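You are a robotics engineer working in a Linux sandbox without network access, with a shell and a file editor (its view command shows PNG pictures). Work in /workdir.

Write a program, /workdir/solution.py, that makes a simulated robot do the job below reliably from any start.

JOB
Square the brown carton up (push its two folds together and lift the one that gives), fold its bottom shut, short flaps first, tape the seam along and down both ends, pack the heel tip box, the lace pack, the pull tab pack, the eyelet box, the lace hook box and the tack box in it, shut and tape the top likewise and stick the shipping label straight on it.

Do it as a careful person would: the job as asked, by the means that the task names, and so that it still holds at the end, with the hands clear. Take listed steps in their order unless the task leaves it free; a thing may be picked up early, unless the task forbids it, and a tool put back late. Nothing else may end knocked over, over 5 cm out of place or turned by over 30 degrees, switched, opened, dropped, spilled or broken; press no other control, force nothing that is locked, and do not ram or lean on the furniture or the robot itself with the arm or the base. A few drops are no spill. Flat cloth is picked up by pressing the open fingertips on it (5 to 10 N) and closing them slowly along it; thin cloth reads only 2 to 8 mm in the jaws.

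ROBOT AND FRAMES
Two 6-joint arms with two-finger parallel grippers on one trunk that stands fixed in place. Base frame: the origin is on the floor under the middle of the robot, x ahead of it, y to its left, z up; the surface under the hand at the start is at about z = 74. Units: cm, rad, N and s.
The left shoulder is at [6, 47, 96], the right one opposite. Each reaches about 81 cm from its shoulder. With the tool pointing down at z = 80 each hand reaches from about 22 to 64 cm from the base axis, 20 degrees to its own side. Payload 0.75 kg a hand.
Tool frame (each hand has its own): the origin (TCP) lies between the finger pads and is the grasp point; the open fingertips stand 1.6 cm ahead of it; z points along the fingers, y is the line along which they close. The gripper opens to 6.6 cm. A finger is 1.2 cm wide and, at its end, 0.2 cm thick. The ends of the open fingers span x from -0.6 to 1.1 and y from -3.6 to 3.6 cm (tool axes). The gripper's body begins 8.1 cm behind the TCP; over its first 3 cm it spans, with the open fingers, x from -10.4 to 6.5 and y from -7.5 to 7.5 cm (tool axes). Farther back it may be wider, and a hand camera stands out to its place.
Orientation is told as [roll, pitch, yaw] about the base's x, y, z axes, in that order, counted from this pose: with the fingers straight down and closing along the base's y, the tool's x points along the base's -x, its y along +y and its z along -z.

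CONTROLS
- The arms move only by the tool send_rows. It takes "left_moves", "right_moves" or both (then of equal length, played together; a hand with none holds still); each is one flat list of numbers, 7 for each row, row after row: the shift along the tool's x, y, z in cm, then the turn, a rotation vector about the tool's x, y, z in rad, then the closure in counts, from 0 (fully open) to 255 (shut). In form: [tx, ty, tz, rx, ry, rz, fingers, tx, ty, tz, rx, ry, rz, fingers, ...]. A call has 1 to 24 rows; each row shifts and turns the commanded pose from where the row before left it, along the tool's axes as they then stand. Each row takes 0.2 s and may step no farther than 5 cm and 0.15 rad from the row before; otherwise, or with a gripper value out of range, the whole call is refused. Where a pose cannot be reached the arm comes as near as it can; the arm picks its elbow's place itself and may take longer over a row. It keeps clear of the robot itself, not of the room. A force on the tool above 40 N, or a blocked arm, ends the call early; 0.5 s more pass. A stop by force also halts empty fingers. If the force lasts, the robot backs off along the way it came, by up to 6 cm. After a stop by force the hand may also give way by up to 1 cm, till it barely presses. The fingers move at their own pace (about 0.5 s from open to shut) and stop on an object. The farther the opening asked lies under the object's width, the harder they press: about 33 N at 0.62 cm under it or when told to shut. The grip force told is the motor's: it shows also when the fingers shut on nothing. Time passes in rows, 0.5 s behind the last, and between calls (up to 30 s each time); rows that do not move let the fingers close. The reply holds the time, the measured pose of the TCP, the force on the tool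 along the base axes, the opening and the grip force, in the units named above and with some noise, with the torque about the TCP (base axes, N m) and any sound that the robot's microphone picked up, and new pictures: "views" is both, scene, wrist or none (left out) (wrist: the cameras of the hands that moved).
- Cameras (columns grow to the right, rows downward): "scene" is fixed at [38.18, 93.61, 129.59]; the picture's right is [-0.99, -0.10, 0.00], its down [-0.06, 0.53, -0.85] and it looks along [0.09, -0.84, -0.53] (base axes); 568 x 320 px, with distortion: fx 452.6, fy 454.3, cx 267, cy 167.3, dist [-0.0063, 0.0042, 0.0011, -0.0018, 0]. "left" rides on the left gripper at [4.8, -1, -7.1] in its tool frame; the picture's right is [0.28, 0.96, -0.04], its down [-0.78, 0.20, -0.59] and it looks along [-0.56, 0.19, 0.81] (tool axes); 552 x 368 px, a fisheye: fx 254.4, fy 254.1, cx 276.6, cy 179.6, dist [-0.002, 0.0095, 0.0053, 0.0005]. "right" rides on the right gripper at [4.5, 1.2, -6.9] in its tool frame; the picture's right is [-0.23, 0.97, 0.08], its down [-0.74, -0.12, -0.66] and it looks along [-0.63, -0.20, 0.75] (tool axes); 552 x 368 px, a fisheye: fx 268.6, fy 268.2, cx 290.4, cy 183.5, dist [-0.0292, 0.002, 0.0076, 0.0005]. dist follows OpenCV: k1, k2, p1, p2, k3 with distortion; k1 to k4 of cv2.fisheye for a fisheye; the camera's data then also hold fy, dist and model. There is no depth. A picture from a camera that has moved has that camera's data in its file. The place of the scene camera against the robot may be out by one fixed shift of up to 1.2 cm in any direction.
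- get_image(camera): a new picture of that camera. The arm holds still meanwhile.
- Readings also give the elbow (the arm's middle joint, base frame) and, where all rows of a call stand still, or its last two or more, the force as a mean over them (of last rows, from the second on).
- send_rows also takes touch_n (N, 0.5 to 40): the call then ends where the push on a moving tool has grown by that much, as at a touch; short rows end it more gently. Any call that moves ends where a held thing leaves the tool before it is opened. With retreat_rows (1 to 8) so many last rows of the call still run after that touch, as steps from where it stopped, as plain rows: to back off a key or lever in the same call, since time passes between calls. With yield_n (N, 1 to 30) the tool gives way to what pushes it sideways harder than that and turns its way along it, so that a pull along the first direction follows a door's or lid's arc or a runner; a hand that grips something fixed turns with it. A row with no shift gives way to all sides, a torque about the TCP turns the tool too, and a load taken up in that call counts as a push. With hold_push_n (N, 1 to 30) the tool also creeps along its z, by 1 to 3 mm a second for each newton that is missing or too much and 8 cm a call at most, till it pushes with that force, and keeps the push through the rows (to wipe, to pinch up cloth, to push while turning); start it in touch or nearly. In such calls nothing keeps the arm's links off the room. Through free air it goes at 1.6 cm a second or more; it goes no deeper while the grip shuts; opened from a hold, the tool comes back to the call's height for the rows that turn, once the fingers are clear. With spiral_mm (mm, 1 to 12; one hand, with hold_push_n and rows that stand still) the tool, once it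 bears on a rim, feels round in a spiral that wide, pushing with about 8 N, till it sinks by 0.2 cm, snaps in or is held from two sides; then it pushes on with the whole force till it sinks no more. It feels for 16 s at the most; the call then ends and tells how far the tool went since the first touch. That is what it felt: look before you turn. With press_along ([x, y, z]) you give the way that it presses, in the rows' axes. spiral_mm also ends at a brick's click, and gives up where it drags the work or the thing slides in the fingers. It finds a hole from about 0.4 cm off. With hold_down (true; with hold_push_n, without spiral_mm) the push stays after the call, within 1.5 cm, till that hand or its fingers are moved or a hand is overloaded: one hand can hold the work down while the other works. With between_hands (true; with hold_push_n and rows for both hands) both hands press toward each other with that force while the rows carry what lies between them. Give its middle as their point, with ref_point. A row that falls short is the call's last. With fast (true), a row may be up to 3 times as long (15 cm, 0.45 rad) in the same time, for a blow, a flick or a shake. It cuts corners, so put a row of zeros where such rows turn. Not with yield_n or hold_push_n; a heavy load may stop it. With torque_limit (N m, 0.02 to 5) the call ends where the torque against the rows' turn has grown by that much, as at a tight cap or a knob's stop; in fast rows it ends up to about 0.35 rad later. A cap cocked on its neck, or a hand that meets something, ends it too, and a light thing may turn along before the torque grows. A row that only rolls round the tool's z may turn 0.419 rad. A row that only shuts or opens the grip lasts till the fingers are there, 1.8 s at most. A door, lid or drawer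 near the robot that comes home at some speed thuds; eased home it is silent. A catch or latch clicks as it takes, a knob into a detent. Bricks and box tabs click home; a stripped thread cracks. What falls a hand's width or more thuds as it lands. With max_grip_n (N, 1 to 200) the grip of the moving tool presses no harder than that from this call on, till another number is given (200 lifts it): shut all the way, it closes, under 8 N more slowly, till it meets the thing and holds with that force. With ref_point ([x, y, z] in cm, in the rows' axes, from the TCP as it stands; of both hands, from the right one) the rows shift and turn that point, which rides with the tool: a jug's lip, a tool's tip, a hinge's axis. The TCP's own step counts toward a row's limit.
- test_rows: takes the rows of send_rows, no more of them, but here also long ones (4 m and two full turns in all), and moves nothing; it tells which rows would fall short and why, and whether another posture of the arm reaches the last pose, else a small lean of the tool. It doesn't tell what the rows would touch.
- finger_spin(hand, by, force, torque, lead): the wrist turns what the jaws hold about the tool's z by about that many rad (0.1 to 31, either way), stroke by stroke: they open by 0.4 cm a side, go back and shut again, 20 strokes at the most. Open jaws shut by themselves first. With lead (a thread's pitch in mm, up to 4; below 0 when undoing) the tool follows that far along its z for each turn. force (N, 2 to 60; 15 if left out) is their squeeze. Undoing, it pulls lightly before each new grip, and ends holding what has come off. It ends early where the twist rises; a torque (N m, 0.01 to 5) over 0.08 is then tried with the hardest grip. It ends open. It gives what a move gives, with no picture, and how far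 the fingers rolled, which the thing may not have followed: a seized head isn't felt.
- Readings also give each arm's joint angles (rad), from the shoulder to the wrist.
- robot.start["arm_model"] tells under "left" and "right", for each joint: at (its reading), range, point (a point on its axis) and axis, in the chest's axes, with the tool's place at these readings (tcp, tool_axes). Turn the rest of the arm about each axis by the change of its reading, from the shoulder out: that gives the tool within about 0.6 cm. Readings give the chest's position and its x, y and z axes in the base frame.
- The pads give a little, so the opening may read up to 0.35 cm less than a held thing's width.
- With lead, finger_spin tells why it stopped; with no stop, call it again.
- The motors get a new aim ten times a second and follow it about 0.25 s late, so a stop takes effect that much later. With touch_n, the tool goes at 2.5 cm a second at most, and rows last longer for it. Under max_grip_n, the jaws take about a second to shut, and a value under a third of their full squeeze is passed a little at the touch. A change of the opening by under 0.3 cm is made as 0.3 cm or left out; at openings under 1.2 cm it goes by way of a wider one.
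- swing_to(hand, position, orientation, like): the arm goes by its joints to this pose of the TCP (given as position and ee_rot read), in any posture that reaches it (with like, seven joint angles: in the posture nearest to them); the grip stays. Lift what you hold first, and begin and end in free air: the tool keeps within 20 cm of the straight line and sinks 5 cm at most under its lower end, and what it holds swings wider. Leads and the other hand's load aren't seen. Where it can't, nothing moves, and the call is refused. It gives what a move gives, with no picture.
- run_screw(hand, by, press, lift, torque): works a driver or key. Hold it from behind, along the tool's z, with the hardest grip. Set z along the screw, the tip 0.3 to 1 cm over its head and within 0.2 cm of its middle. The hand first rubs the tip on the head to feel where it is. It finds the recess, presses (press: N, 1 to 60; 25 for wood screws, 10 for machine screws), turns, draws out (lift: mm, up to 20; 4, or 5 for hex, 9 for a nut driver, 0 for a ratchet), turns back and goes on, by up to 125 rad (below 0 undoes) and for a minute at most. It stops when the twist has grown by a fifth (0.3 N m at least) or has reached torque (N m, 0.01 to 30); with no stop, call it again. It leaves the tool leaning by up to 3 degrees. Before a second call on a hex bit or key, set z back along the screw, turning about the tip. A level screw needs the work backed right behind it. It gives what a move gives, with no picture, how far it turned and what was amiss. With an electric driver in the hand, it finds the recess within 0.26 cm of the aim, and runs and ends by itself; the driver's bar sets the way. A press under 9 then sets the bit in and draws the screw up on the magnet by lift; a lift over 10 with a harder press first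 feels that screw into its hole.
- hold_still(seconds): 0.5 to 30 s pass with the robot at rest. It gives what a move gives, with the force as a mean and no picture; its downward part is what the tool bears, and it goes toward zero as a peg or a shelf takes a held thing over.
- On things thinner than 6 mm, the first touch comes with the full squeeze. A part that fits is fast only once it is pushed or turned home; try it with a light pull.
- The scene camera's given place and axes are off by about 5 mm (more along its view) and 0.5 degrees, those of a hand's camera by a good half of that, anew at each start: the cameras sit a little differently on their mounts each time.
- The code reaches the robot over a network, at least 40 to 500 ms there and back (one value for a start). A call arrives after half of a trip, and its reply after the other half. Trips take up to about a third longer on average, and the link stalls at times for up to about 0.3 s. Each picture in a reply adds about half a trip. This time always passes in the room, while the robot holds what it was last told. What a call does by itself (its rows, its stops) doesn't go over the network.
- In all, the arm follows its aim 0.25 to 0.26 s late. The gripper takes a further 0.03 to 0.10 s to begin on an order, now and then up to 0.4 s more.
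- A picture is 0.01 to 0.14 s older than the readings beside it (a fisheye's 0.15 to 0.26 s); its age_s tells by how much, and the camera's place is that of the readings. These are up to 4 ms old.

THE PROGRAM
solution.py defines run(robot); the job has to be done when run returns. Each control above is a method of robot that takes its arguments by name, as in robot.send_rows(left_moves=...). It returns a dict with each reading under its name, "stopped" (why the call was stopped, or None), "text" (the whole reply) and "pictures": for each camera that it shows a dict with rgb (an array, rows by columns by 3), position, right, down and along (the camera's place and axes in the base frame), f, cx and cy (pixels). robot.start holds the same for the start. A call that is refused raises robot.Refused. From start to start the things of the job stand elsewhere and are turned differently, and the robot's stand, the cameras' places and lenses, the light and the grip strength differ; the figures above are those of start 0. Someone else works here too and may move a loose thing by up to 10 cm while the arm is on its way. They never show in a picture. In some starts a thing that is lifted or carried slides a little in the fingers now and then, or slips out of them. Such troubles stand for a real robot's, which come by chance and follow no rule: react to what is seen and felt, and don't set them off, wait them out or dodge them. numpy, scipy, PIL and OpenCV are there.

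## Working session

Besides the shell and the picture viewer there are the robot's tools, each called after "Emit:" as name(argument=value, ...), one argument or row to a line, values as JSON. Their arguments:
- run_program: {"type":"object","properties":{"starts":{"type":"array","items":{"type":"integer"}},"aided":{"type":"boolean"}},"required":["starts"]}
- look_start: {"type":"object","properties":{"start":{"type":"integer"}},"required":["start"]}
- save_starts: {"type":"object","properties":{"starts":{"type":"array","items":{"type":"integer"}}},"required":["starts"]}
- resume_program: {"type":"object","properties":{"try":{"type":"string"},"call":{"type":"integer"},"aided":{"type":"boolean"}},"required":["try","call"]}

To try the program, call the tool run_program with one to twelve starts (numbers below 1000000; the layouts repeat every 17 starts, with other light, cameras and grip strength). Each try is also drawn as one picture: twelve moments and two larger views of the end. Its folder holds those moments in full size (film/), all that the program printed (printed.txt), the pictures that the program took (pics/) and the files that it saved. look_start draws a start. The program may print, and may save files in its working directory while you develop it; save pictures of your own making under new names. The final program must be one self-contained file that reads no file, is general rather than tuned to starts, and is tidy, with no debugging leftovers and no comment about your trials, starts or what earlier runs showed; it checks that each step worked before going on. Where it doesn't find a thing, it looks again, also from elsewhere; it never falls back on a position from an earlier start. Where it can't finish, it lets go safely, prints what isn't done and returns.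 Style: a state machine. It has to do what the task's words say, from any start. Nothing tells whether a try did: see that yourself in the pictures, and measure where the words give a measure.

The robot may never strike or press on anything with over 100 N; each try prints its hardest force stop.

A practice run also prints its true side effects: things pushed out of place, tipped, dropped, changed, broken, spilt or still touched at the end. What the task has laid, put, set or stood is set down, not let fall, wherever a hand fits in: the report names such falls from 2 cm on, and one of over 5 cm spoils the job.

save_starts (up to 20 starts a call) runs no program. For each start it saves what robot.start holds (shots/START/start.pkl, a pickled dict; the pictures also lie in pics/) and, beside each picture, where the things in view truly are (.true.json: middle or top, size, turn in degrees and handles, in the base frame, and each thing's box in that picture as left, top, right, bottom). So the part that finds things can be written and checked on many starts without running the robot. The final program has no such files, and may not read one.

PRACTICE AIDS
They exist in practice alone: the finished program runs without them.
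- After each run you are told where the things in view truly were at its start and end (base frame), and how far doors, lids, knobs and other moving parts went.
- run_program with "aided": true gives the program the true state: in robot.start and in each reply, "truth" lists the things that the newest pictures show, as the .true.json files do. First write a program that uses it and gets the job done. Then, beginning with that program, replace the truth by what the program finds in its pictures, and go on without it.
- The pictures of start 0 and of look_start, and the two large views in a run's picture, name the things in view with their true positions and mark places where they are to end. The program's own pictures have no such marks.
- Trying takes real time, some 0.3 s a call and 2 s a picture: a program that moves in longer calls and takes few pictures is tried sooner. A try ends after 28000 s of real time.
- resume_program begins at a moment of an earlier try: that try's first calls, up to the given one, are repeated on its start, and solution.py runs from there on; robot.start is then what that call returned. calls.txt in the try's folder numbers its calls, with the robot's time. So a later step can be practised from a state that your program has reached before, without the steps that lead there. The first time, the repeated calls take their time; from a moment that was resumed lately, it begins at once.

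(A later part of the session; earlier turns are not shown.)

```bash
cd /workdir && cat src/g_steps.py exp/dev.py
```

```text
STANDING = RIM[FRONT] + FLAP


def wall_hold(frame, span, dips=(0, 0)):
    """Both hands with the open fingertips on two walls; the frame has x from the left one to the right one, z along the tips."""
    hands = []
    for side, dip in zip((-1, 1), dips):
        R = axes(vec(-side * math.cos(rad(dip)), -math.sin(rad(dip)), 0), y=vec(0, 0, side))
        hands.append(frame * tips((side * span / 2, 0, 0), R, -0.25))
    return tuple(hands)


class Job(Worker):
    def square(self, over=134):
        flat = self.carton.pose
        site = Pose((*flat(-LONG / 2, SHORT / 2, 0)[:2], self.table), axes(UP, x=flat.R[:, 0]))

        def stop(foot, lift=0.0, dip=67):
            return tips(site(foot, 0, CARD + lift), site.R @ aim(0, dip), -0.25)

        def fork(corner, foot, spin, deep=0.0, push=0.0, lift=0.0):
            """The right hand astride the right fold, its lower finger so deep under it."""
            c, s = math.cos(rad(corner)), math.sin(rad(corner))
            dip, roll = np.interp(corner, (90, 140), (70, 60)), 0
            point = vec(foot + LONG + (SHORT - deep) * c + CARD * s - push, 0, CARD + (SHORT - deep) * s - CARD * c + lift)
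            return tips(site(point), site.R @ aim(180, dip, 90 * spin) @ ry(-spin * rad(roll)), 0.25, -3.3 * spin)

        spin = 1
        above, down = (stop(-1, 7), fork(2, 0, spin, 0, -1, 7)), (stop(-1, -0.25), fork(2, 0, spin, 0, -1, 0.45))
        opening = [(stop(foot, -0.2, dip), fork(corner, foot, spin, deep, push)) for corner, foot, dip, deep, push in (
            (20, 0, 67, 0, 3.5), (35, 0, 65, 0, 2.4), (50, 2, 58, 0, 1.5), (65, 6, 50, 0, 1.2), (80, 8, 42, 0.5, 1.0), (94, 8, 35, 1.3, 0.8))]
        folding = [fork(corner, 8, spin, deep, push) for corner, deep, push in ((104, 1.1, 0.7), (116, 0.6, 0.5), (126, 0.2, 0.3), (over, 0, 0.2))]
        ways = [[pair[0] for pair in [above, down] + opening], [pair[1] for pair in [above, down] + opening] + folding]
        plans = [self.space(arm, ["table"], ["carton"], 6.6, None).rate([ways[i]]) for i, arm in enumerate((self.left, self.right))]
        print("square", plans[0][0], plans[1][0]); assert plans[0][0] + plans[1][0] < 8
        self.travel(self.right, plans[1][1][0][0], OPEN)
        self.travel(self.left, plans[0][1][0][0], OPEN)
        lag = lambda: (self.right.pose.p - self.right.goal.p - self.left.pose.p + self.left.goal.p) @ site.R[:, 0]
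        assert self.move(down[0], fork(0, 0, spin, 0, -1.3, -0.5), pace=1.2)
        floor = self.right.pose(0.25, -3.3 * spin, TIP)[2] - self.table
        print("floor", floor)
        for high, push in ((0.75, 3.8), (0.5, 4.4), (1.0, 4.4)):
            assert self.move(stop(0, -0.3), fork(0, 0, spin, 0, -1, floor + high), pace=1.2)
            self.settle(self.right, within=0.1)
            assert self.move(right=fork(0, 0, spin, 0, 2.4, floor + high), pace=0.6)
            self.show("pinch %.2f" % lag())
            if lag() < 0.7:
                continue
            rising = [(stop(0, -0.3), fork(corner, 0, spin, 0, push - less, floor + 0.8)) for corner, less in ((3, 0.8), (10, 0))] + opening[:2]
            assert self.both(rising[:1], pace=0.5)
            assert self.both(rising[1:], pace=0.8)
            self.show("given %.2f" % lag())
            if lag() < 3.1:
                break
            assert self.both(rising[::-1])
        else:
            raise Setback('no')
        assert self.both(opening[2:], pace=1.2)
        assert self.move(left=[stop(2, 4, 44), stop(-14, 20, 44)])
        assert self.move(right=folding, pace=1.2)
        self.robot.hold_still(seconds=5); self.note("over")
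        assert self.move(right=[fork(corner, 8, spin, deep, push) for corner, deep, push in ((130, 0, 0.2), (110, 0, 0.2), (100, -0.5, 0), (85, -4, 0))], pace=1.2)
        self.note("free")

    def stand(self):
        lie = self.carton
        site = Pose((*lie.middle()[:2], self.table), axes(UP, x=lie.pose.R[:, 0]))
        def hold(corner, slant, dips=(5, 5), loose=0.0, lift=0.0, tipped=0.0):
            """Hands offset along the short walls, which stand at a slant."""
            offset = np.interp(corner, (120, 135), (10.5, 14))
            line = rz(rad(slant))[:2, :2] @ (LONG * math.sin(rad(corner)) + 2 * CARD + loose, offset + LONG * math.cos(rad(corner)))
            tilt = math.degrees(math.atan2(line[1], line[0]))
            z = STANDING if tipped else LONG / 2 * math.sin(rad(corner - 90 - slant)) + SHORT / 2 * math.cos(rad(slant))
            frame = Pose(site(0, 0, z + lift), site.R @ rx((1 - tipped) * math.pi / 2) @ rz(rad(tilt)))
            return wall_hold(frame, norm(line), (dips[0] + tilt, dips[1] - tilt))

        now = math.degrees(lie.corner)
        reach = [hold(now, now - 90, (32, 20), 8, 8), hold(now, now - 90, (32, 20), 3)]
        tipping = [hold(now, now - 90, (32, 20)), hold(100, 8, (28, 20)), hold(115, 8, (20, 15)), hold(128, 8, (10, 10)), hold(135, 8, loose=-2.5)]
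        tipping += [hold(135, 8, (5, 5), 0, lift, s) for s, lift in ((0.05, 7), (0.3, 10), (0.5, 10), (0.75, 7.5), (1, 2.5), (1, 0.1))]
        leave = [hold(c, s, (5, 5), loose, lift, 1) for c, s, loose, lift in ((135, 8, 0, 0), (115, 0, 0, 0), (100, -8, 0, 0), (90, -12, 2, 0), (90, -12, 8, 5))]
        plans = [self.space(arm, ["table"], ["carton"], 6.6, None).rate([[pair[i] for pair in reach + tipping + leave]])
                 for i, arm in enumerate((self.left, self.right))]
        print("stand", plans[0][0], plans[1][0]); assert plans[0][0] + plans[1][0] < 8
        self.travel(self.right, plans[1][1][0][0], OPEN)
        self.travel(self.left, plans[0][1][0][0], OPEN)
        for pair in [reach[1]] + tipping[:1] + [hold(90, 0, (30, 20))] + tipping[1:4] + [hold(135, 8)]:
            assert self.both([pair], pace=1.0)
            self.rel()
        self.note("held")
        assert self.both(tipping[5:-1], pace=1.5)
        self.note("tipped")
        assert self.both(tipping[-1:] + leave, pace=0.8)
        self.note("stood")

    def pinch(self, carton, k, along, tilt, spin, above=0.0):
        """A hand from above round an upright flap."""
        return carton.crease(k, carton.upper_end()) * tips((along, 0, FLAP - 3.3 + above), ry(math.pi + rad(tilt)) @ rz(rad(spin)))

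    def slide(self, middle, yaw):
        """Slide the carton to another place by one of its long flaps."""
        start = self.carton
        end = standing((*middle, start.middle()[2]), yaw, start.upper_end(), start.folds)
        stages = [(Carton(start.pose.toward(end.pose, s), start.corner), above)
                  for s, above in ((0, 6), (0, 0), (0.25, 0), (0.5, 0), (0.75, 0), (1, 0), (1, 6))]
        holds = [(k, along, tilt, spin) for k in (FRONT, BACK) for along in (-8, -4, 0, 4, 8) for tilt in range(-45, 46, 15) for spin in (0, 180)]
        ways = [[self.pinch(carton, *hold, above) for carton, above in stages] for hold in holds]
        bias = np.array([(tilt / 60) ** 2 for _, _, tilt, _ in holds])
        rated = {arm: self.space(arm, without=["carton"], width=4, other=None).rate(ways, bias) for arm in self.arms.values()}
        arm = min(rated, key=lambda arm: rated[arm][0].min())
        best = rated[arm][0].argmin()
        print("shift", arm.side, holds[best], rated[arm][0][best]); assert rated[arm][0][best] < 8
        self.park(self.other(arm))
        self.travel(arm, rated[arm][1][best][0], gap(4))
        way = ways[best]
        assert self.go(arm, [way[1], (None, SHUT), None, None] + way[2:-1] + [None, (None, gap(4)), None, way[-1]], pace=1.2)
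        self.carton = end

    def on_flap(self, k, fold, dip, spin, off=0.0, skew=0.0, reach=6.0, along=0.0):
        """The open fingertips on the outer face of an upper flap."""
        end = self.carton.upper_end()
        out = self.carton.crease(k, end).R[:, 1]
        return tips(self.carton.crease(k, end, rad(fold))(along, CARD / 2 + off, reach),
                    aim(math.degrees(math.atan2(-out[1], -out[0])) + skew, dip, spin), 0.25)

    def upper_flaps(self):
        return list(range(4, 8) if self.carton.upper_end() == BOTTOM else range(8, 12))

    def crease_long(self):
        flaps = self.carton.facing(0, -1), self.carton.facing(0, 1)
        stages = ((0, 4), (0, 1), (20, 0), (40, 0), (60, 0), (80, 0), (95, 0), (103, 0), (80, 0), (55, 1), (40, 4))
        ways = [[(self.on_flap(flaps[0], fold, np.interp(fold, (0, 90), (15, dip)), spins[0], off, skew),
                  self.on_flap(flaps[1], fold, np.interp(fold, (0, 90), (25, 60)), spins[1], off)) for fold, off in stages]
                for dip in (40, 55) for skew in (0, 25, 50) for spins in ((180, 180), (0, 180), (180, 0))]
        best, postures = self.plan_both(ways, touch=["carton"], without=self.upper_flaps(), width=6.6)
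        print("crease", best, self.cost)
        self.travel_both(postures, SHUT, OPEN)
        assert self.both(ways[best][1:-3], pace=1.0)
        self.robot.hold_still(seconds=8)
        assert self.both(ways[best][-3:])
        self.carton.flaps(self.carton.upper_end())[list(flaps)] = rad(53)

    def hold_gun(self, grasp):
        self.grasp = grasp
        gun = grasp.inv()
        self.right.carry(np.c_[gun(GUN_BALLS[:, :3]), GUN_BALLS[:, 3]], (0.5, gun(-11, 4.5, -0.3)), gun.R[:, 2])

    def take_gun(self):
        arm = self.right
        dips = (50, 56, 62, 68, 74)
        grasps = [tips((-17.3, HANDLE[1], -1.9), aim(0, dip, 180)) for dip in dips]
        ways = [[(self.gun * grasp).moved(UP * above) for above in (7, 0, 14)] for grasp in grasps]
        best, q = self.space(arm, ["gun", "table"], width=5).choose(ways, [dip / 20 - 2.5 for dip in dips])
        print("gun dip", dips[best])
        self.travel(arm, q[0], gap(5))
        assert self.go(arm, [ways[best][1], None, (None, SHUT), None, None], pace=1.2)
        del self.things["gun"]
        self.hold_gun(tips((-18.3, HANDLE[1], -1.9), aim(0, 42, 180)))
        assert self.go(arm, ways[best][2], pace=0.8)

    def hold_seam(self, along=7):
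        lid = self.carton.lid()
        ways = [[lid * tips((along, 0, above), aim(180, dip, spin), 0.25) for above in (9, 4, -1.6)] for dip in (60, 50, 40) for spin in (0, 180)]
        best, q = self.space(self.left, ["carton"], self.upper_flaps(), 6.6).choose(ways)
        print("hold", best)
        self.travel(self.left, q[0], OPEN)
        assert self.move(ways[best][1:], pace=1.0)
        self.carton.flaps(self.carton.upper_end())[:] = math.pi / 2

    def fold_short(self, over=142):
        flaps = sorted((LEFT, RIGHT), key=lambda k: -self.carton.crease(k, TOP).p[1])
        stages = [(0, 4), (0, 1)] + [(fold, 0) for fold in np.linspace(15, over, 8)]
        ways = [[[self.on_flap(k, fold, np.interp(fold, (0, 130), (40, dip)), spin, off, skew, 5.6) for fold, off in stages]
                 for dip in (65, 75, 85) for spin in (0, 180) for skew in (0, -12, 12)] for k in flaps]
        way, postures = self.plan_pair(*ways, touch=["carton"], without=self.upper_flaps()[1::2], width=6.6, margin=1.0)
        self.travel_both(postures, OPEN)
        assert self.both(way[1:], pace=1.0)
        self.robot.hold_still(seconds=8); self.note("over")
        assert self.both([tuple(hand.ahead(-17) for hand in way[-1])])
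        self.carton.flaps(self.carton.upper_end())[flaps] = rad(over * 0.6)

    def pack(self, name, x, row):
        """Take an item by its sides and set it down in the carton, so far along one of the two rows."""
        arm, ((item, half),) = self.left, self.things[name]
        along = self.carton.pose.R[:, 0] * np.sign(self.carton.pose.R[:, 0] @ (self.carton.middle() - arm.link.shoulder))
        floor = Pose((*self.carton.middle()[:2], self.table + 2 * CARD), axes(UP, x=along))
        low = max(2 * half[2] - 1.9, 0.7)

        def inside(x, above, lean, spin, roll=20):
            R = rx(rad(roll * row)) @ aim(0, 90 - lean, spin)
            return floor * tips((x, 11 * R[1, 2], low + 0.34 * half[1] + above), R, 0.25)

        puts = [(lean, spin) for lean in range(-44, 45, 4) for spin in (0, 180)]
        put_ways = [[inside(0.4 * x, 20, max(lean, 12), spin, 8), inside(0.85 * x, 8, max(lean, 0.7 * lean), spin), inside(0.95 * x, 2.5, lean, spin),
                     inside(x, 0, lean, spin)] for lean, spin in puts]
        put_cost, put_q = self.space(arm, ["carton", "table"], width=2 * half[1] + 0.9).rate(put_ways, margin=1.2)
        picks = [(tilt, heading, roll) for tilt in range(-54, 55, 9) for heading in (0, 180) for roll in (0, -8, 8, -16, 16, -26, 26)]
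        pick_ways = []
        for tilt, heading, roll in picks:
            grasp = item * tips((0, 0, low - half[2] + abs(roll) / 25), aim(heading, 90 - tilt) @ rx(rad(roll)), 0.25)
            pick_ways.append([grasp.ahead(-2).moved(UP * 4), grasp])
        width = min(2 * half[1] + 1.4, 6.6)
        pick_cost, pick_q = self.space(arm, ["table"], [name], width).rate(pick_ways, np.array([abs(r) / 7 + (t / 60) ** 2 for t, _, r in picks]), 1.0)
        twist = np.abs(np.array([tilt for tilt, _, _ in picks])[:, None] - [lean * (-1 if spin else 1) for lean, spin in puts])
        cost = pick_cost[:, None] + put_cost + (twist / 18) ** 2
        i, j = np.unravel_index(cost.argmin(), cost.shape)
        print(name, picks[i], puts[j], pick_cost[i], put_cost[j], twist[i, j]); assert cost[i, j] < 12
        self.travel(arm, pick_q[i][0], gap(width))
        assert self.go(arm, [pick_ways[i][1], None], pace=1.0)
        self.go(arm, (None, SHUT), max_grip_n=15); arm.dry_width = 2 * half[1]
        del self.things[name]
        held = pick_ways[i][1].inv() * item
        arm.carry(np.array([(*held(s * (half[0] - half[1]), 0, 0), half[1] * 1.15) for s in (-1, 1)]), (0.1, held.p))
        assert self.go(arm, pick_ways[i][0])
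        self.travel(arm, put_q[j][0], pace=3.0)
        assert self.go(arm, put_ways[j][1:], pace=1.2); self.show("in", ["left"])
        arm.carry(); arm.dry_width = 0
        assert self.go(arm, [(None, gap(arm.width + 0.9)), None, None, put_ways[j][3].ahead(-2.5)] + put_ways[j][1::-1])
        return floor

    def tuck(self):
        """One hand holds both short flaps down while the other folds a long flap over them."""
        carton, end, plans = self.carton, self.carton.upper_end(), []
        stages = ((0, 4), (0, 1), (20, 0), (40, 0), (60, 0), (80, 0), (95, 0), (103, 0), (80, 0), (55, 1), (40, 4))
        for holder in self.arms.values():
            folder = self.other(holder)
            for k in (FRONT, BACK):
                lid = Pose(carton.lid().p, axes(UP, y=-carton.crease(k, end).R[:, 1]))
                sweep = [(carton.crease(k, end, rad(fold)).ahead(FLAP / 2), (LONG / 2, CARD / 2, FLAP / 2)) for fold in range(0, 91, 15)]
                wedges = [[lid * tips((0, y, z), aim(-90, dip, spin + twist), 0.25) for z in (11, 4, -2)]
                          for y in (2.8, 3.5, 4.2) for dip in (84, 90, 96) for spin in (0, 180) for twist in (0, -10, 10)]
                cost, q = self.space(holder, without=self.upper_flaps()[1::2], width=6.6, other=None, extra=sweep).rate(wedges, margin=1.2)
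                i = cost.argmin()
                pushes = [[self.on_flap(k, fold, np.interp(fold, (0, 90), dips), spin, off, skew, along=along) for fold, off in stages]
                          for dips in ((15, 40), (30, 60)) for spin in (0, 90, 180, 270) for skew in (-50, -25, 0, 25, 50) for along in (-7, 7)]
                cost2, q2 = self.space(folder, ["carton"], self.upper_flaps(), 0, q[i][-1]).rate(pushes)
                j = cost2.argmin(); print("tuck", holder.side, k, i, cost[i], j, cost2[j])
                plans.append((cost[i] + cost2[j], holder, k, wedges[i], q[i][0], pushes[j], q2[j][0]))
        cost, holder, k, wedge, q, push, q2 = min(plans, key=lambda plan: plan[0])
        folder = self.other(holder); assert cost < 10
        self.travel_both((q, q2)[::1 if holder is self.left else -1], *(OPEN, SHUT)[::1 if holder is self.left else -1])
        assert self.go(holder, wedge[1:], pace=1.2); self.note("wedged")
        for p in push[1:-3]:
            assert self.go(folder, p, pace=1.0); self.note("push", sides=[folder.side])
            assert norm(folder.pose.p - folder.goal.p) < 2.5
        self.robot.hold_still(seconds=8)
        assert self.go(holder, wedge[1::-1]); self.note("out", sides=[])
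        assert self.go(folder, push[-3:]); self.note("free", sides=[])


np.set_printoptions(suppress=True, precision=2, linewidth=200)
import traceback, time, pickle, builtins, base64, zlib, sys
def print(*a):
    with open('out.txt','a') as f: builtins.print(*a,file=f)
CAL={(41.6,9.6):dict(left=([1.68,0.71,-0.68,-4.68,-1.78,-2.26],[-0.1,0.3,0.39],[-0.4,0.04,-0.03]),right=([0.77,0.48,-0.67,-2.18,-1.28,0.2],[0.06,-0.01,0.16],[0.01,-0.22,0.]),shift=(0.74,0.02,0.1))}
def enc(o):
    if isinstance(o,dict): return {k:enc(v) for k,v in o.items()}
    if type(o) in (list,tuple): return type(o)(enc(v) for v in o)
    if type(o).__name__ in globals() and hasattr(o,'__dict__'): return {'@':type(o).__name__,'d':enc(o.__dict__)}
    return o
def dec(o):
    if isinstance(o,dict):
        if '@' in o:
            x=object.__new__(globals()[o['@']]); x.__dict__.update(dec(o['d'])); return x
        return {k:dec(v) for k,v in o.items()}
    if type(o) in (list,tuple): return type(o)(dec(v) for v in o)
    return o
class Spy:
    def __init__(s,robot): s._r=robot; s.n=0; s.Refused=robot.Refused; s.start=dict(robot.start); s.hook=None; s.before=None
    def __getattr__(s,name):
        def call(**k):
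            if s.before: s.before()
            s.n+=1
            r=getattr(s._r,name)(**k)
            if s.hook: s.hook(name,r)
            return r
        return call
class Dev(Job):
    def __init__(s, robot):
        spy=Spy(robot); s.T={}; s._fresh={}; s._states={}; s._pics=[]; s._calls=[]; s.v={}; s.shift=np.zeros(3)
        res=globals().get('RESUME')
        if res:
            st=dec(pickle.loads(zlib.decompress(base64.b64decode(res)))); spy.start={**st['reply'],**spy.start}
            spy.start.setdefault('arm_model',{k:{'point':[0,[6,y,0]]} for k,y in zip(SIDES,(47,-47))})
        Job.__init__(s,spy); spy.hook=s.hook; spy.before=s.snap
        if res:
            spy.n=st.pop('n'); st.pop('reply'); arms=st.pop('arms'); s.__dict__.update(st)
            for k in SIDES: s.arms[k].__dict__.update(arms[k].__dict__)
        else: s.hook('start',spy.start)
    def known(s):
        c=CAL[tuple(s.T['brown carton']['centre'][:2])]
        for k,a in s.arms.items():
            o,ms,mt=c[k]; a.offsets=np.radians(o); a.mount_shift=vec(*ms); a.mount_turn=np.radians(mt); s.anchor(a)
        s.shift=vec(*c['shift']); s.table=s.T['brown carton']['foot_top_z'][0]+s.shift[2]
        t=s.T['brown carton']; s.carton=Carton(lying(*(t['centre']+s.shift)[:2],rad(t['yaw']),s.table),rad(2))
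        s.believe()
    def snap(s):
        st={k:v for k,v in s.__dict__.items() if k[0]!='_' and k not in('robot','left','right','reply','views')}
        st.update(n=s.robot.n,reply={k:v for k,v in s.reply.items() if k not in('pictures','truth')})
        st=enc(st)
        for k,v in getattr(s,'_told',{}).items(): st['arms'][k]['d'].update(v)
        s._states[s.robot.n]=zlib.compress(pickle.dumps(st))
    def hook(s,name,r):
        s._told={k:enc(dict(goal_q=a.goal_q,drift=a.drift,grip=a.grip,told=a.told)) for k,a in s.arms.items()}
        if r.get('truth') and r.get('pictures'):
            for t in r['truth']: s.T[t['name']]=t; s._fresh[t['name']]=t
        for c,p in (r.get('pictures') or {}).items():
            s._pics.append(dict(n=s.robot.n,cam=c,data=p,truth=r.get('truth'),arms=enc(s.arms),carton=enc(s.carton),table=s.table,things=enc(s.things),tag=[f.name for f in traceback.extract_stack()[-8:-2]]))
        if name!='get_image':
            if name!='start': s._fresh={}
            s._calls.append((name,r.get('stopped'),r.get('t'),{k:(a.told.p,a.told.R,joints_read(r,k),r[k+'_contact_force'],r[k+'_ft_torque'],a.drift,a.goal_q-a.offsets) for k,a in s.arms.items() if k+'_contact_force' in r}))
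            for l in r.get('text','').split('\n'):
                if l and not l.startswith(('t:','left_','right_','chest','truth','pictures','taken')) and 'joints allow' not in l and 'stops so far' not in l: print('   TXT',s.robot.n,l[:220])
    def show(s,tag,sides=SIDES):
        for k in sides:
            a=s.arms[k]; m=a.pose; g=a.goal
            print(f"#{s.robot.n} {tag} {k[0]} tip{m(0,0,TIP).round(1)} e{m.p-g.p} er{np.degrees(turn_of(m.R@g.R.T)).round(1)} F{a.force.round()} w{a.width}")
    def pic(s,*cams):
        for c in cams: s.robot.get_image(camera=c)
    def true_carton(s):
        return true_carton(s._fresh,s.T,s.shift,s.carton)
    def believe(s):
        c=s.true_carton()
        if c: s.carton=c
        for n,t in s.T.items():
            if 'carton' in n or 'size' not in t or 'centre' not in t: continue
            P=Pose(t['centre']+s.shift,rz(rad(t['yaw'])))
            if 'gun' in n:
                if not len(s.right.load): s.gun=P*Pose((14.13,-5.05,0)); s.things['gun']=gun_parts(s.gun)
            elif norm((P.p-s.carton.middle())[:2])<11: s.things.pop(n,None)
            else: s.things[n]=[(P,np.array(t['size'])/2)]
    def note(s,tag,cams=('scene',),sides=SIDES):
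        s.show(tag,sides); s.pic(*cams); c=s.true_carton()
        if c: print('    TRUE',describe(c))
    def rel(s,walls=(LEFT,RIGHT)):
        s.pic('scene'); c=s.true_carton(); W=wall_frames(c.pose,c.corner)
        print('#%d'%s.robot.n,'corner %.1f'%math.degrees(c.corner),'x',c.pose.R[:,0],np.degrees(c.flaps(c.upper_end())).round(),*[(W[k].inv()(a.pose(-0.25,0,TIP)),a.pose.p-a.goal.p) for k,a in zip(walls,(s.left,s.right))])
    def why(s,arm,way,**room):
        sp=s.space(arm,other=None,**room); q=arm.link.solve(np.array([a.p for a in way]),np.array([a.R for a in way])); q=np.unwrap(q,axis=1)
        print(arm.side,'cost',sp.rate([way])[0],'stretch',np.round([arm.link.stretch(p) for p in way]))
        for k in (0,1): print('   slack',arm.link.slack(q[k]-arm.offsets),'bend',q[k,:,4].round(1))
        print('   free',sp.clearance(q[0]).round(1))
    def see_carton(s):
        s.note('see',sides=[]); s.believe()
    def see_gun_in_hand(s):
        s.pic('right'); g=s._fresh.get('red tape gun')
        if not g: return
        T=s.right.pose.inv(); a=T(g['centre']+s.shift); b=T(g['handles'][0]+s.shift); G=s.grasp.inv(); A,B=vec(-14.13,5.05,0),vec(-23.5,3.3,0)
        e=(a-b)@G.R; R=G.R@ry(-math.atan2(e[2],e[0])); G=Pose((a+b)/2-R@(A+B)/2,R); s.hold_gun(G.inv())
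        print('   grasp',s.grasp(0,0,TIP),'dip %.1f'%math.degrees(math.asin(-s.grasp.R[2,2])))
    def plan_both(s,ways,bias=0.0,limit=12.0,**room):
        try: return Job.plan_both(s,ways,bias,limit,**room)
        except Setback:
            for j,a in enumerate((s.left,s.right)):
                W=[[p[j] for p in w] for w in ways]; s.why(a,W[s.space(a,other=None,**room).rate(W)[0].argmin()],**room)
            raise
    def save(s):
        s.snap()
        pickle.dump(s._pics,open('pics.pkl','wb')); pickle.dump(s._calls,open('calls.pkl','wb')); pickle.dump(s._states,open('states.pkl','wb'))
WALLS=('front','right','back','left')
PARTS=['brown carton']+['brown carton %s wall'%w for w in WALLS[1:]]+['brown carton %s %s flap'%(w,e) for e in('bottom','top') for w in WALLS]
def describe(c):
    return f"mid{c.middle().round(1)} x{c.pose.R[:,0]} z{c.pose.R[:,2]} corner {math.degrees(c.corner):.1f} flaps{np.degrees(c.folds).round().astype(int)}"
def true_carton(F,T,shift,prior=None):
    corner=prior.corner if prior else rad(2)
    for k in (1,2,3):
        if PARTS[k] in F: corner=rad(F[PARTS[k]]['now'] if k!=2 else 180-F[PARTS[k]]['now'])
    c=Carton(Pose(),corner,[rad(T[n]['now']) if n in T else 0 for n in PARTS[4:]]); B=c.boxes(); a=[];b=[]
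    for k,n in enumerate(PARTS):
        if n in F:
            a.append(B.p[k]); b.append(F[n]['centre']+shift)
            if k>=4: a.append(c.crease(k%4,BOTTOM if k<8 else TOP).p); b.append(F[n]['pivot']+shift)
    if len(a)<3: return None
    a=np.array(a); b=np.array(b)
    if np.linalg.svd(a-a.mean(0))[1][1]<2: return None
    R=Rotation.align_vectors(b-b.mean(0),a-a.mean(0))[0].as_matrix(); c.pose=Pose(b.mean(0)-R@a.mean(0),R)
    return c
def eye(target,heading,dip,dist,spin=0):
    R=aim(heading,dip,spin); v=R@unit(vec(-0.3,0,0.95)); cam=vec(*target)-v*dist
    return Pose(cam-R@vec(4.6,0,-7),R)
def run(robot):
    d=Dev(robot)
    try: main(d)
    except Exception:
        e=sys.exc_info(); print('FAIL',repr(e[1])[:200],[(f.name,f.lineno) for f in traceback.extract_tb(e[2])][1:])
    d.save()
def gunway(lid,s,lean,press=0.0):
    """s: tape coordinate from the lid's middle, toward the robot positive"""
    a=abs(s)-(LONG/2+CARD); ang=np.clip(a/2.0,0,1)*math.pi/2; r=ROLLER-press
    p=vec(np.sign(s)*(min(abs(s),LONG/2+CARD)+r*math.sin(ang)),0,r*math.cos(ang)-max(a-2.0,0))
    l=rad(lean); return lid*Pose(p,axes(vec(0,1,0),x=vec(-math.sin(l),0,-math.cos(l))))
def gunchk(d,tag,cams=('scene',)):
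    d.pic(*cams); H=d.grasp; c=d.true_carton() or d.carton; G=d.right.pose*H.inv(); L=c.lid(); g=d._fresh.get('red tape gun')
    e=(g['centre']-vec(*g['handles'][0]))@G.R if g else vec(9.37,1.75,0)
    print('#%d'%d.robot.n,tag,L.inv()(G.p).round(1),'lag',((d.right.pose.p-d.right.goal.p)@L.R).round(1),'mid',c.middle()[:2].round(1),np.degrees(c.flaps(c.upper_end())[::2]).round(),'tw',(np.degrees(e[1:]/e[0])-(10.7,0)).round())
    for n,t in d._fresh.items():
        if 'tape' in n and 'gun' not in n: print(t)
def peek(d,arm,target,eyes,**room):
    """point the hand camera at target from the best of these places"""
    ways=[];bias=[]
    for j,e in enumerate(eyes):
        v=unit(vec(*target)-e)
        for roll in range(0,360,30):
          for off in (0.1,0.35,0.7):
            R=axes(v,x=UP)@rz(rad(roll))@ry(off); ways.append([Pose(e-R@vec(4.6,0,-7),R)]); bias.append(j*0.5+0.2*abs(off-0.2))
    i,q=d.space(arm,**room).choose(ways,bias); d.travel(arm,q[0]); d.pic(arm.side)
```

```bash
cd /workdir && for f in exp/f2.py exp/t5.py exp/r1.py exp/r2.py exp/r5.py exp/k2.py exp/l3.py exp/v1.py; do echo "=== $f"; cat $f; done; cat go.sh mk.sh v.sh dry.py tmp/L.py
```

```text
=== exp/f2.py
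def standing(middle,yaw,end):
    return Carton(Pose(middle,rz(yaw)@(np.eye(3) if end==TOP else rx(math.pi))),math.pi/2)
def main(d):
    d.pic('scene'); d.believe(); c0=d.carton; end=c0.upper_end()
    c1=standing(vec(44,0,c0.middle()[2]),rad(-90),end)
    def pinch(c,k,tilt,spin,back=0):
        f=c.crease(k,end)
        return f*tips((0,0,FLAP-3),ry(math.pi+rad(tilt))@rz(rad(spin))).ahead(-back)
    opts=[(t,s1,s2) for t in(0,15,30) for s1 in(0,180) for s2 in(0,180)]
    ways=[[(pinch(c,LEFT,t,s1,b),pinch(c,RIGHT,-t,s2,b)) for c,b in((c0,6),(c0,0),(c1,0),(c1,6))] for t,s1,s2 in opts]
    i,q=d.plan_both(ways,touch=['carton'],width=4); w=ways[i]; print(opts[i],d.cost)
    d.travel_both(q,gap(4)); d.both(w[1:2],pace=1.5); d.both([((None,SHUT),(None,SHUT))]*2); d.note('pinched')
    d.both(w[2:3],pace=.5); d.note('moved')
    d.both([((None,gap(4)),(None,gap(4)))]*2+w[3:]); d.note('let go'); d.believe(); c0=d.carton
    def on(k,fold,dip,off=0.0,r=6,spin=180):
        out=c0.crease(k,end).R[:,1]
        return tips(c0.crease(k,end,rad(fold))(0,CARD/2+off,r),aim(math.degrees(math.atan2(-out[1],-out[0])),dip,spin),0.75)
    way=lambda k:[on(k,0,40,4),on(k,0,40,1)]+[on(k,f,np.interp(f,(0,130),(40,85))) for f in (15,30,50,75,95,110,125,140)]
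    W=list(zip(way(LEFT),way(RIGHT)))
    i,q=d.plan_both([W],touch=['carton'],without=[4,5,6,7],width=6.6); d.travel_both(q,OPEN)
    for p in W[1:]:
        ok=d.both([p],pace=1); d.rel()
        if not ok or norm(d.left.pose.p-d.left.goal.p)>1.5: break
    d.robot.hold_still(seconds=12); d.note('held')
    d.move(d.left.goal.ahead(-16),d.right.goal.ahead(-16)); d.note('up',('scene','left'))
    d.robot.hold_still(seconds=5); d.note('wait',sides=[])
=== exp/t5.py
def main(d):
    R=d.right; lid=d.carton.lid()
    def run(A):
        for a in A:
            assert d.move(right=gunway(lid,*a)*d.grasp,pace=0.5); gunchk(d,str(a),['scene'])
    run(((19,52,2.2),(20,52,2.2),(20,40,2.0),(20,30,1.8),(20,20,1.4),(20,12,1.0),(20,12,-2),(22,12,-2),(22,20,-4),(20,30,-10)))
=== exp/r1.py
def main(d):
    R=d.right; d.see_carton()
    d.move(d.left.goal.moved(UP*7)); d.park(d.left)
    for dip in (50,56,62,68,74):
        home=d.gun*tips((-17.3,HANDLE[1],-1.9),aim(0,dip,180))
        load=R.load; R.load=load[:0]; up=R.load_up; R.load_up=None
        c,q=d.space(R,['table'],width=5).rate([[home.moved(UP*h) for h in (14,7,0)]]); R.load=load; R.load_up=up
        print(dip,c)
        if c[0]<1.5: break
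    d.travel(R,q[0][0],pace=2.5)
    def chk(tag):
        d.pic('scene','right'); g=d._fresh.get('red tape gun'); d.show(tag,['right'])
        if g: print('    ',g['centre'],g['yaw'],g['tilt'],g['handles'])
    chk('above')
    for h in (8,5,2,0):
        ok=d.move(right=home.moved(UP*h),pace=.7); chk('h%d'%h)
        if not ok: break
    d.move(right=[(None,gap(5)),None]); d.move(right=home.moved(UP*8)); R.carry(); chk('free')
    d.things['gun']=gun_parts(d.gun); d.see_carton()
=== exp/r2.py
def main(d):
    d.see_carton(); c0=d.carton; lid=c0.lid()
    f0=Pose(c0.middle(),axes(UP,x=-lid.R[:,0])); f1=Pose((42,6,f0.p[2]),rz(rad(-78)))
    def corners(f,loose,dip,spin):
        return tuple(f*tips((s*(LONG/2+CARD),-s*(SHORT/2+CARD),-1),aim(45+90*s,dip,spin),0.25).moved(rz(rad(45+90*s))[:,0]*(3.3-loose)) for s in(-1,1))
    opts=[(dp,sp) for dp in(15,30,45) for sp in(0,180)]
    ways=[[corners(f0,l,*o) for l in(6,1,-.6)]+[corners(f0.toward(f1,s),-.6,*o) for s in(.25,.5,.75,1)]+[corners(f1,4,*o)] for o in opts]
    i,q=d.plan_both(ways,without=['carton'],width=6.6); w=ways[i]; print(opts[i],d.cost)
    d.travel_both(q,OPEN)
    for p in w[1:]:
        assert d.both([p],pace=1.2); d.note('c')
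    d.carton.pose=f1*f0.inv()*c0.pose; d.believe(); c0=d.carton
    f1=Pose(c0.middle()-UP*1.4,axes(UP,x=c0.pose.R[:,0]))
    def tipsat(f,loose,dp):
        return tuple(f*tips((s*(LONG/2+CARD+loose),0,0),aim(90+90*s,dp,180),0.25) for s in (-1,1))
    W=[tipsat(f1,l,18) for l in(4,.5,-1.7)]
    for a,l in((0,2),(20,2),(45,2),(70,2),(90,3),(120,2),(150,2),(180,2),(180,0)):
        R=f1.R@rx(rad(a)); h=-(np.array([(0,y,z) for y in(-8.9,8.9) for z in(6.65,-12.3)])@R.T)[:,2].min()
        f=Pose((*f1.p[:2],d.table+h+l),R); dp=np.interp(a,(0,45,135,180),(18,0,0,-18)); W.append(tipsat(f,-1.7,dp))
    W+=[tipsat(f,1,dp),tipsat(f.moved(UP*2),4,dp)]
    i,q=d.plan_both([W],without=['carton'],width=6.6); print(d.cost); d.travel_both(q,OPEN)
    for p in W[1:]:
        assert d.both([p],pace=1.2); d.rel(); print('      ',d.left.force,d.right.force)
    d.see_carton()
=== exp/r5.py
def main(d):
    d.see_carton(); c0=d.carton; off=2.0
    f1=Pose(c0.middle()-UP*off,axes(UP,x=c0.pose.R[:,0]))
    def seq(s0,way,t1):
        def tipsat(f,loose,t):
            return tuple(f*tips((s*(LONG/2+CARD+loose),0,0),aim(90+90*s,0,s*way*s0)@ry(rad(t)),0.0) for s in (-1,1))
        W=[tipsat(f1,l,-6) for l in(4,.5,-.9)]
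        for a,l in((0,2),(20,2),(45,2),(70,2),(90,3),(120,2),(150,2),(180,2),(180,0)):
            R=f1.R@rx(rad(a*way)); h=-(np.array([(0,y,z) for y in(-8.9,8.9) for z in(5.25+off,-13.7+off)])@R.T)[:,2].min()
            f=Pose((*f1.p[:2],d.table+h+l),R); t=np.interp(a,(45,170),(-6,t1)); W.append(tipsat(f,-.9,t))
        return W+[tipsat(f,1,t),tipsat(f.moved(UP*2),4,t)]
    opts=[(s0,w,t) for s0 in(135,150,165) for w in(1,-1) for t in(10,)]
    ways=[seq(*o) for o in opts]
    i,q=d.plan_both(ways,without=['carton'],width=6.6); print(opts[i],d.cost); d.travel_both(q,OPEN)
    for p in ways[i][1:]:
        assert d.both([p],pace=1.2); d.rel()
    d.see_carton()
=== exp/k2.py
NAMES=['heel tip box','lace pack','pull tab pack','eyelet box','lace hook box','tack box']
SLOTS=[(1,1),(1,-1),(-1,1),(-1,-1),(0,1),(0,-1)]
def main(d):
    H=[d.T[n]['size'][0]/2 for n in NAMES]; X=[0]*6
    for r in(0,1):
        g=(LONG-2*sum(H[r::2]))/4; X[r]=12-g-H[r]; X[r+2]=-12+g+H[r+2]; X[r+4]=H[r+2]-H[r]
    d.slide((41,8),rad(-75)); d.see_carton()
    for m in NAMES[:3]: d.things.pop(m,None)
    for n,x,s in list(zip(NAMES,X,SLOTS))[3:]:
        floor=d.pack(n,x,s[1]); d.note('out',('scene','left'),[]); d.believe()
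        t=d._fresh.get(n)
        if t: print('      want %.1f'%x,floor.inv()(t['centre']+d.shift),t['yaw'],t['tilt'])
        for m in NAMES[:NAMES.index(n)+1]: d.things.pop(m,None)
    for m in NAMES: d.T.pop(m,None)
    peek(d,d.left,floor.p,[floor(-6,0,34)]); d.pic('left')
    d.fold_short(122); d.see_carton()
    for m in NAMES: d.things.pop(m,None)
    d.tuck()
=== exp/l3.py
def main(d):
    R=d.right; L=d.left; lid=d.carton.lid(); spin=d.v['o'][1]; o=(180,3.9,35); lab=lid*Pose((0,o[1],0),rz(rad(o[0])))
    def g(x,z,dd=0): return lab*tips((x,0,z),aim(0,o[2]+dd,spin),0.25)
    def chk(tag):
        d.pic('left','right'); t=d._fresh.get('shipping label'); d.show(tag,['right'])
        if t: print('    ',lab.inv()(t['centre']+d.shift),t['yaw'],t['tilt'],np.array(t['foot_top_z'])+d.shift[2]-lab.p[2])
    opts=[(x,y,h,dp,s) for x,y in((0,-4.5),) for h in(90,115,140) for dp in(35,50,65) for s in(0,90,180,270)]
    ways=[[lid*tips((x,y,z),aim(h,dp,s),.25) for z in(4,-1)] for x,y,h,dp,s in opts]
    sp=d.space(L,['carton'],width=0); i,q=sp.choose(ways); print(opts[i],sp.cost); d.travel(L,q[0],SHUT); d.move(ways[i][1],pace=1)
    d.move(right=[(g(-4.4,1.3),gap(1.4)),None,None]); chk('open'); R.carry()
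    for x,z in((-5.4,1.3),(-6.5,1.3),(-9,2)): d.move(right=g(x,z),pace=.4); chk('back')
    d.move(right=g(-10,8)); chk('off')
    opts=[(h,dp,s) for h in(0,45,90,135) for dp in(70,85) for s in(0,180)]
    ways=[[lab*tips((x,0,z),aim(h,dp,s),.25) for x in(3.8,0,-3.8) for z in(3,-1.2,3)] for h,dp,s in opts]
    d.move(d.left.goal.moved(UP*6)); d.park(L)
    i,q=d.space(R,['carton'],width=3).choose(ways); d.travel(R,q[0],gap(3)); d.move(right=ways[i],pace=.6); chk('pressed'); d.see_carton()
=== exp/v1.py
def main(d):
    d.anchor(d.left); d.anchor(d.right); d.table=74.0; d.things={'unknown':[(Pose((60,0,74)),(40,90,10)),(Pose((88,0,88)),(30,50,20))]}
    for y,x,dip in((42,36,84),(42,42,58),(15,42,60),(15,34,86)):
        for a in d.arms.values():
            d.travel(a,a.link.postures(Pose((x,-a.link.sign*y,108),aim(0,dip)))[0],OPEN)
        d.pic('left','right')
        if dip==84: d.pic('scene')
    if hasattr(d,'_dry'): d.T=pickle.load(open('/workdir/tmp/layouts.pkl','rb'))[1]
    t=d.T['brown carton']; d.carton=Carton(lying(*t['centre'][:2],rad(t['yaw']),d.table),rad(2)); mid=d.carton.middle()
    for a in d.arms.values():
        d.park(d.other(a))
        cost,q,sight=d.glances(a,mid,33,(40,55,70,85)); q=q[cost<2.0]; W=vec(2,2,2,1,1.3,.6); chosen=[a.goal_q]
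        for _ in range(9): chosen.append(q[np.min([np.linalg.norm((q-c)*W,axis=1) for c in chosen],0).argmax()])
        chosen=chosen[1:]
        while chosen:
            c=chosen.pop(int(np.argmin([np.abs(c-a.goal_q).sum() for c in chosen]))); print(len(q),c); d.travel(a,c); d.pic(a.side)
    d.park(d.right); d.pic('scene')
    for n,a,away,S in(('spares board',d.left,27,((0,0,-1),(.3,.6,-1),(.3,-.6,-1))),('red tape gun',d.right,25,((0,0,-1),)),('shipping label',d.right,24,((.6,.5,-1),(.6,-.5,-1)))):
        if n in d.T:
            for s in S: d.look(a,vec(*d.T[n]['centre']),away,s)
#!/bin/bash
# build + dry run; on failure leave a solution.py that does not compile so that no run is wasted
cd /workdir; ./mk.sh "$@" && python3 dry.py > tmp/d.txt 2>&1; if grep -qE "FAIL|Traceback" tmp/d.txt; then head -14 tmp/d.txt; echo 'def (' > solution.py; else echo dry ok; fi
#!/bin/bash
# mk.sh exp/x.py [run_dir call]
cd /workdir; cat src/[a-h]_*.py exp/dev.py $1 > solution.py
if [ -n "$2" ]; then python3 -c "
import pickle,base64
print('RESUME=',base64.b64encode(pickle.load(open('runs/$2/states.pkl','rb'))[$3]))" >> solution.py; fi
python3 -c "import ast;ast.parse(open('solution.py').read())"
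#!/bin/bash
# v.sh [pattern] [n] [cols] [scale]: log + montage of the last n pictures of the newest run
cd /workdir; R=$(./last.sh); cut -c1-260 $R/out.txt | sed 's/array//g; s/np.float64//g'; echo $R
python3 tmp/mont.py tmp/m.png ${3:-3} ${4:-0.8} $(ls $R/pics/*${1}.png | tail -${2:-6})
import sys,os,pickle,runpy,numpy as np,time
os.makedirs('/workdir/tmp/dry',exist_ok=True); os.chdir('/workdir/tmp/dry')
if os.path.exists('out.txt'): os.remove('out.txt')
G={}; exec(compile(open('/workdir/solution.py').read(),'/workdir/solution.py','exec'),G)
class Fake:
    class Refused(Exception): pass
    start={} if 'RESUME' in G else pickle.load(open('/workdir/shots/%s/start.pkl'%(sys.argv[1:]+[1])[0],'rb'))
    def __getattr__(s,name):
        def call(**k):
            r=dict(D.reply); r.update(stopped=None,text='',pictures={},truth=None)
            for side,a in D.arms.items():
                r[side+'_joint angles']=list(np.insert(a.goal_q-a.offsets,2,0)); r[side+'_width']=round(max(6.6*(1-a.grip/255),getattr(a,'dry_width',0)),2)
            return r
        return call
C=G['Dev']; C.show=C.note=C.rel=C.pic=C.snap=lambda *a,**k:None; D=C(Fake()); D._dry=True
t=time.time()
try: G['main'](D)
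except Exception:
    import traceback; e=sys.exc_info(); print('FAIL',repr(e[1])[:200],[(f.name,f.lineno) for f in traceback.extract_tb(e[2])][1:])
print(open('out.txt').read() if os.path.exists('out.txt') else '', 'dry %.1fs'%(time.time()-t))
import sys,glob,os,pickle
_src=''.join(open(f).read() for f in sorted(glob.glob('/workdir/src/[a-h]_*.py'))+['/workdir/exp/dev.py'])
open('/workdir/tmp/all.py','w').write(_src)
exec(compile(_src,'/workdir/tmp/all.py','exec'))
del print
def survey_dir(k): return '/workdir/runs/07%d_start%d'%(k>11,k)
def load_pics(d):
    P=pickle.load(open(d+'/pics.pkl','rb')); T={}
    for p in P:
        for t in p['truth'] or (): T.setdefault(t['name'],t)
    return P,T
def montage(I,cols,out='/workdir/tmp/m.png',s=1.0):
    I=[cv2.resize(np.ascontiguousarray(i),None,fx=s,fy=s,interpolation=cv2.INTER_AREA if s<1 else cv2.INTER_CUBIC) for i in I]; h=max(i.shape[0] for i in I); w=max(i.shape[1] for i in I)
    M=np.zeros((h*((len(I)-1)//cols+1),w*cols,3),np.uint8)
    for k,i in enumerate(I): M[k//cols*h:k//cols*h+i.shape[0],k%cols*w:k%cols*w+i.shape[1]]=i if i.ndim==3 else i[...,None]
    cv2.imwrite(out,M[...,::-1])
```

```bash
cd /workdir && cat tmp/cal3.py; cat exp/t3.py exp/t4.py exp/l1.py exp/l2.py | head -120
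```

```text
import lib
from lib import *
from cal2 import jac
def edges(cam,B,r):
    if not hasattr(cam,'ch'):
        im=cv2.GaussianBlur(cam.rgb.astype(np.float32),(0,0),0.6); cam.im=im
        cam.ch=np.log((im[...,0]+8)/(im[...,1]+8))
        cam.dark=cv2.dilate(cv2.morphologyEx((im.max(2)<0.45*np.percentile(im.max(2),75)).astype(np.float32),cv2.MORPH_OPEN,np.ones((7,7))),np.ones((7,7)))
    idx,loc,uv,n,beh=B.contour(cam,0.7); k=np.isinf(beh); idx,loc,uv,n=idx[k],loc[k],uv[k],n[k]
    s=np.arange(-r-3,r+3.1,0.5); q=uv[:,None]+n[:,None]*s[None,:,None]
    pr=sample(cam.ch,q); g=-np.gradient(pr,axis=1)*(1-sample(cam.dark,q))
    if r>4: g*=(np.roll(pr,-5,1)<-0.03)*(np.roll(pr,5,1)>0.02)
    g[:,:5]=0;g[:,-5:]=0
    j=np.clip(g.argmax(1),5,len(s)-6); a=np.arange(len(j)); ok=g[a,j]>0.02
    w=np.maximum(0,-np.gradient(pr,axis=1))[a[:,None],j[:,None]+np.arange(-4,5)]**2; off=s[j]+0.5*(w*np.arange(-4,5)).sum(1)/(w.sum(1)+1e-9)
    return idx[ok],loc[ok],(uv+n*off[:,None])[ok],n[ok]
from scipy.optimize import least_squares
for s in (0,3,12):
    log=pickle.load(open(f'/workdir/runs/006_start{s}/log.pkl','rb'))
    T={t['name']:t for l in log for t in (l[3].get('truth') or [])}
    a=np.array(T['brown carton back wall']['pivot']);b=np.array(T['brown carton left wall']['centre']); c=T['brown carton']
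    c0=vec(*c['centre'][:2],math.atan2(*(a-b)[1::-1]),c['foot_top_z'][0])
    V=[]
    for n,tag,cmd,r in log:
        for k,p in (r.get('pictures') or {}).items():
            cam=Camera(p); L=Linkage(k,(6,47 if k=='left' else -47,96)); q=joints_read(r,k); V.append([k,cam,L,q,L.frames(q)[2].inv()*cam.pose,jac(L,q)[2]])
    sg=np.r_[[2,2,.1,1],([.04,.015,.015,.06,.04,.06]+[.2]*3+[.005]*3)*2,[0.5,1e-9,.005,.005,.02,.02,.1],[.3,.3,.3]]
    x=np.zeros(len(sg))
    def setup(x):
        lib.INSET[:]=0.3+x[35:37]; lib.FLAP=8.63+x[37]
        for k,cam,L,q,m,tau in V:
            o=x[4:16] if k=='left' else x[16:28]
            cam.pose=L.frames(q+o[:6]+x[29:35]*tau)[2]*Pose(m.p+o[6:9],turn(o[9:])@m.R)
        return carton_boxes(lying(*(c0+x[:4])),rad(2))
    for r in (45,30,15,6,3,3):
        B=setup(x); E=[edges(v[1],B,r) for v in V]; h0=B.half.copy()
        def res(x):
            B=setup(x); return np.concatenate([((v[1].project(B.place(i,l*B.half[i]/h0[i]))-t)*n).sum(1)+x[28] for v,(i,l,t,n) in zip(V,E)])
        r0=res(x); J=np.array([(res(x+e*sg*1e-2)-r0)/1e-2 for e in np.eye(len(x))]).T; d=np.zeros(len(x))
        for _ in range(8):
            sc=max(.5,r/5); w=1/(1+((r0+J@d)/sc)**2)/sc**2/4
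            d=np.linalg.solve(J.T@(J*w[:,None])+np.eye(len(x)),-J.T@(w*r0)-x/sg)
        x=x+d*sg
    print(s,len(r0),'med',np.median(np.abs(res(x))).round(2),'carton',x[:4]*[1,1,57.3,1],'bias',x[28].round(2),'flex',np.degrees(x[29:35]),'dims',x[35:])
    for o in (x[4:16],x[16:28]): print('   ',np.degrees(o[:6]),o[6:9],np.degrees(o[9:]))
    print('    mount jitter',np.std([v[4].p for v in V if v[0]=='left'],0))
def main(d):
    d.believe(); R=d.right; d.gun=Pose((53.55,-40.11,77),rz(rad(-7))); d.things["gun"]=gun_parts(d.gun)
    d.slide((42,-10),rad(-35)); d.see_carton(); d.crease_long(); d.see_carton(); d.park(R); d.hold_seam(); d.take_gun()
    lid=d.carton.lid()
    W=[gunway(lid,*a)*d.grasp for a in((-19,0,-2.5),(-19,0,0),(-14,0,0),(-12,0,0),(0,0,0),(8,5,0),(12,25,0),(14,50,0),(19,52,0),(19,30,0))]
    i,q=d.space(R,['carton'],other=None).choose([W]); d.travel(R,q[0],pace=2.5); d.see_gun_in_hand(); d.see_carton(); lid=d.carton.lid()
    for a in((-19,0,-1),(-19,0,0),(-19,0,.6),(-19,0,1.2),(-17,0,1.0),(-14.4,0,1.0),(-13.4,0,.4),(-12.4,0,.4),(-11,0,1.0),(-9,0,1.2),(-6,0,1.2)):
        ok=d.move(right=gunway(lid,*a)*d.grasp,pace=0.6); gunchk(d,str(a),['scene'])
        if not ok: break
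    d.pic('right','left')
def main(d):
    R=d.right; lid=d.carton.lid()
    def run(A):
        for a in A:
            assert d.move(right=gunway(lid,*a)*d.grasp,pace=0.5); gunchk(d,str(a),['scene'])
    run(((-19,0,2.0),(-15,0,2.0),(-14.4,0,.5),(-13.2,0,-.3),(-11.3,0,-.3),(-11.3,0,1.3),(-8,0,1.3),(0,0,1.3)))
    A=((6,0,1.3),(11,10,1.3),(11.5,15,-.3),(13.4,35,-.5),(15.2,52,-.5),(15.2,52,.8),(15.2,52,1.6),(17,52,1.6),(19,52,1.6),(19,42,1),(19,32,.5),(19,32,-1),(19,32,-3),(19,40,-9))
    W=[gunway(lid,*a)*d.grasp for a in((0,0,0),)+A]
    opts=[(x,h,dp,s) for x in(-3,1,5) for h in(90,115,140) for dp in(35,50) for s in(0,90,180,270)]
    side=lambda x,h,dp,s,z:lid*tips((x,-6.3,z),aim(h,dp,s),.25)
    i,q=d.plan_both([[(side(*o,0),w) for w in W] for o in opts],touch=['carton'],width=0); print(opts[i],d.cost)
    d.move(d.left.goal.moved(UP*6)); gunchk(d,'left off')
    d.travel(d.left,d.left.link.nearest(side(*opts[i],4),q[0]),SHUT); d.move(side(*opts[i],-1.8),pace=1); d.show('side',['left'])
    run(A)
def main(d):
    R=d.right; d.see_carton(); t=d.T['shipping label']; lab=Pose(t['centre']+d.shift,rz(rad(t['yaw']+90)))
    d.things['label feeder']=[(lab*Pose((2.6,0,-3.8)),(5.5,5,3.75))]; d.things.pop('shipping label',None)
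    peek(d,R,lab(-3,0,-1),[lab(-14,-10,4),lab(-14,10,5)]); d.pic('right')
    def g(x,z,dip,spin): return lab*tips((x,0,z),aim(0,dip,spin),0.25)
    opts=[(dip,spin) for dip in(10,15,20,25) for spin in(90,270)]
    ways=[[g(-9,1.5,*o),g(-4.4,0,*o)] for o in opts]
    i,q=d.space(R,['label feeder'],width=3).choose(ways,[o[0]/20 for o in opts],margin=1.2); print(opts[i]); d.v['o']=opts[i]; d.v['lab']=lab
    def chk(tag):
        d.pic('scene','right'); t=d._fresh.get('shipping label'); d.show(tag,['right'])
        if t: print('    ',lab.inv()(t['centre']+d.shift),t['yaw'],t['tilt'],t['size'],t['foot_top_z'])
    d.travel(R,q[0],gap(3)); chk('near'); d.move(right=ways[i][1],pace=1); d.move(right=(None,SHUT)); chk('shut')
    for x,z in((-4.4,1),(-4.6,3),(-5.5,6),(-8,9),(-12,12)):
        d.move(right=g(x,z,*opts[i]),pace=.6); chk('up')
def main(d):
    R=d.right; lid=d.carton.lid(); spin=d.v['o'][1]
    up=vec(0,1,0)*np.sign(R.pose.R[2,1]); R.carry(np.array([(x,-up[1]*z*.25,z+1.6,2.2) for x in(-2,2) for z in(3,8)]),up=up)
    opts=[(h,y,dip) for h in(0,180) for y in(-3.9,3.9) for dip in(25,35)]
    def g(o,x,z,dd=0): return lid*Pose((0,o[1],0),rz(rad(o[0])))*tips((x,0,z),aim(0,o[2]+dd,spin),0.25)
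    W=((-2.5,10),(-2.2,6.5),(-3.2,4.5),(-4.0,2.5),(-4.3,1.2),(-4.4,.6))
    ways=[[g(o,*w) for w in W] for o in opts]
    sp=d.space(R,['carton']); print(sp.rate(ways)[0]); i,q=sp.choose(ways,[o[2]/30 for o in opts]); o=opts[i]; print(o); lab=lid*Pose((0,o[1],0),rz(rad(o[0])))
    def chk(tag):
        d.pic('scene','right'); t=d._fresh.get('shipping label'); d.show(tag,['right'])
        if t: print('    ',lab.inv()(t['centre']+d.shift),t['yaw'],t['tilt'],np.array(t['foot_top_z'])+d.shift[2]-lab.p[2])
    d.travel(R,q[0],pace=2.5); chk('above')
    for p in ways[i][1:]: d.move(right=p,pace=.6); chk('down')
    d.move(right=[(g(o,-4.4,1.1),gap(1.4)),None,None]); chk('open')
    for x,z in((-5.4,1.1),(-6.5,1.1),(-9,2)): d.move(right=g(o,x,z),pace=.4); chk('back')
```

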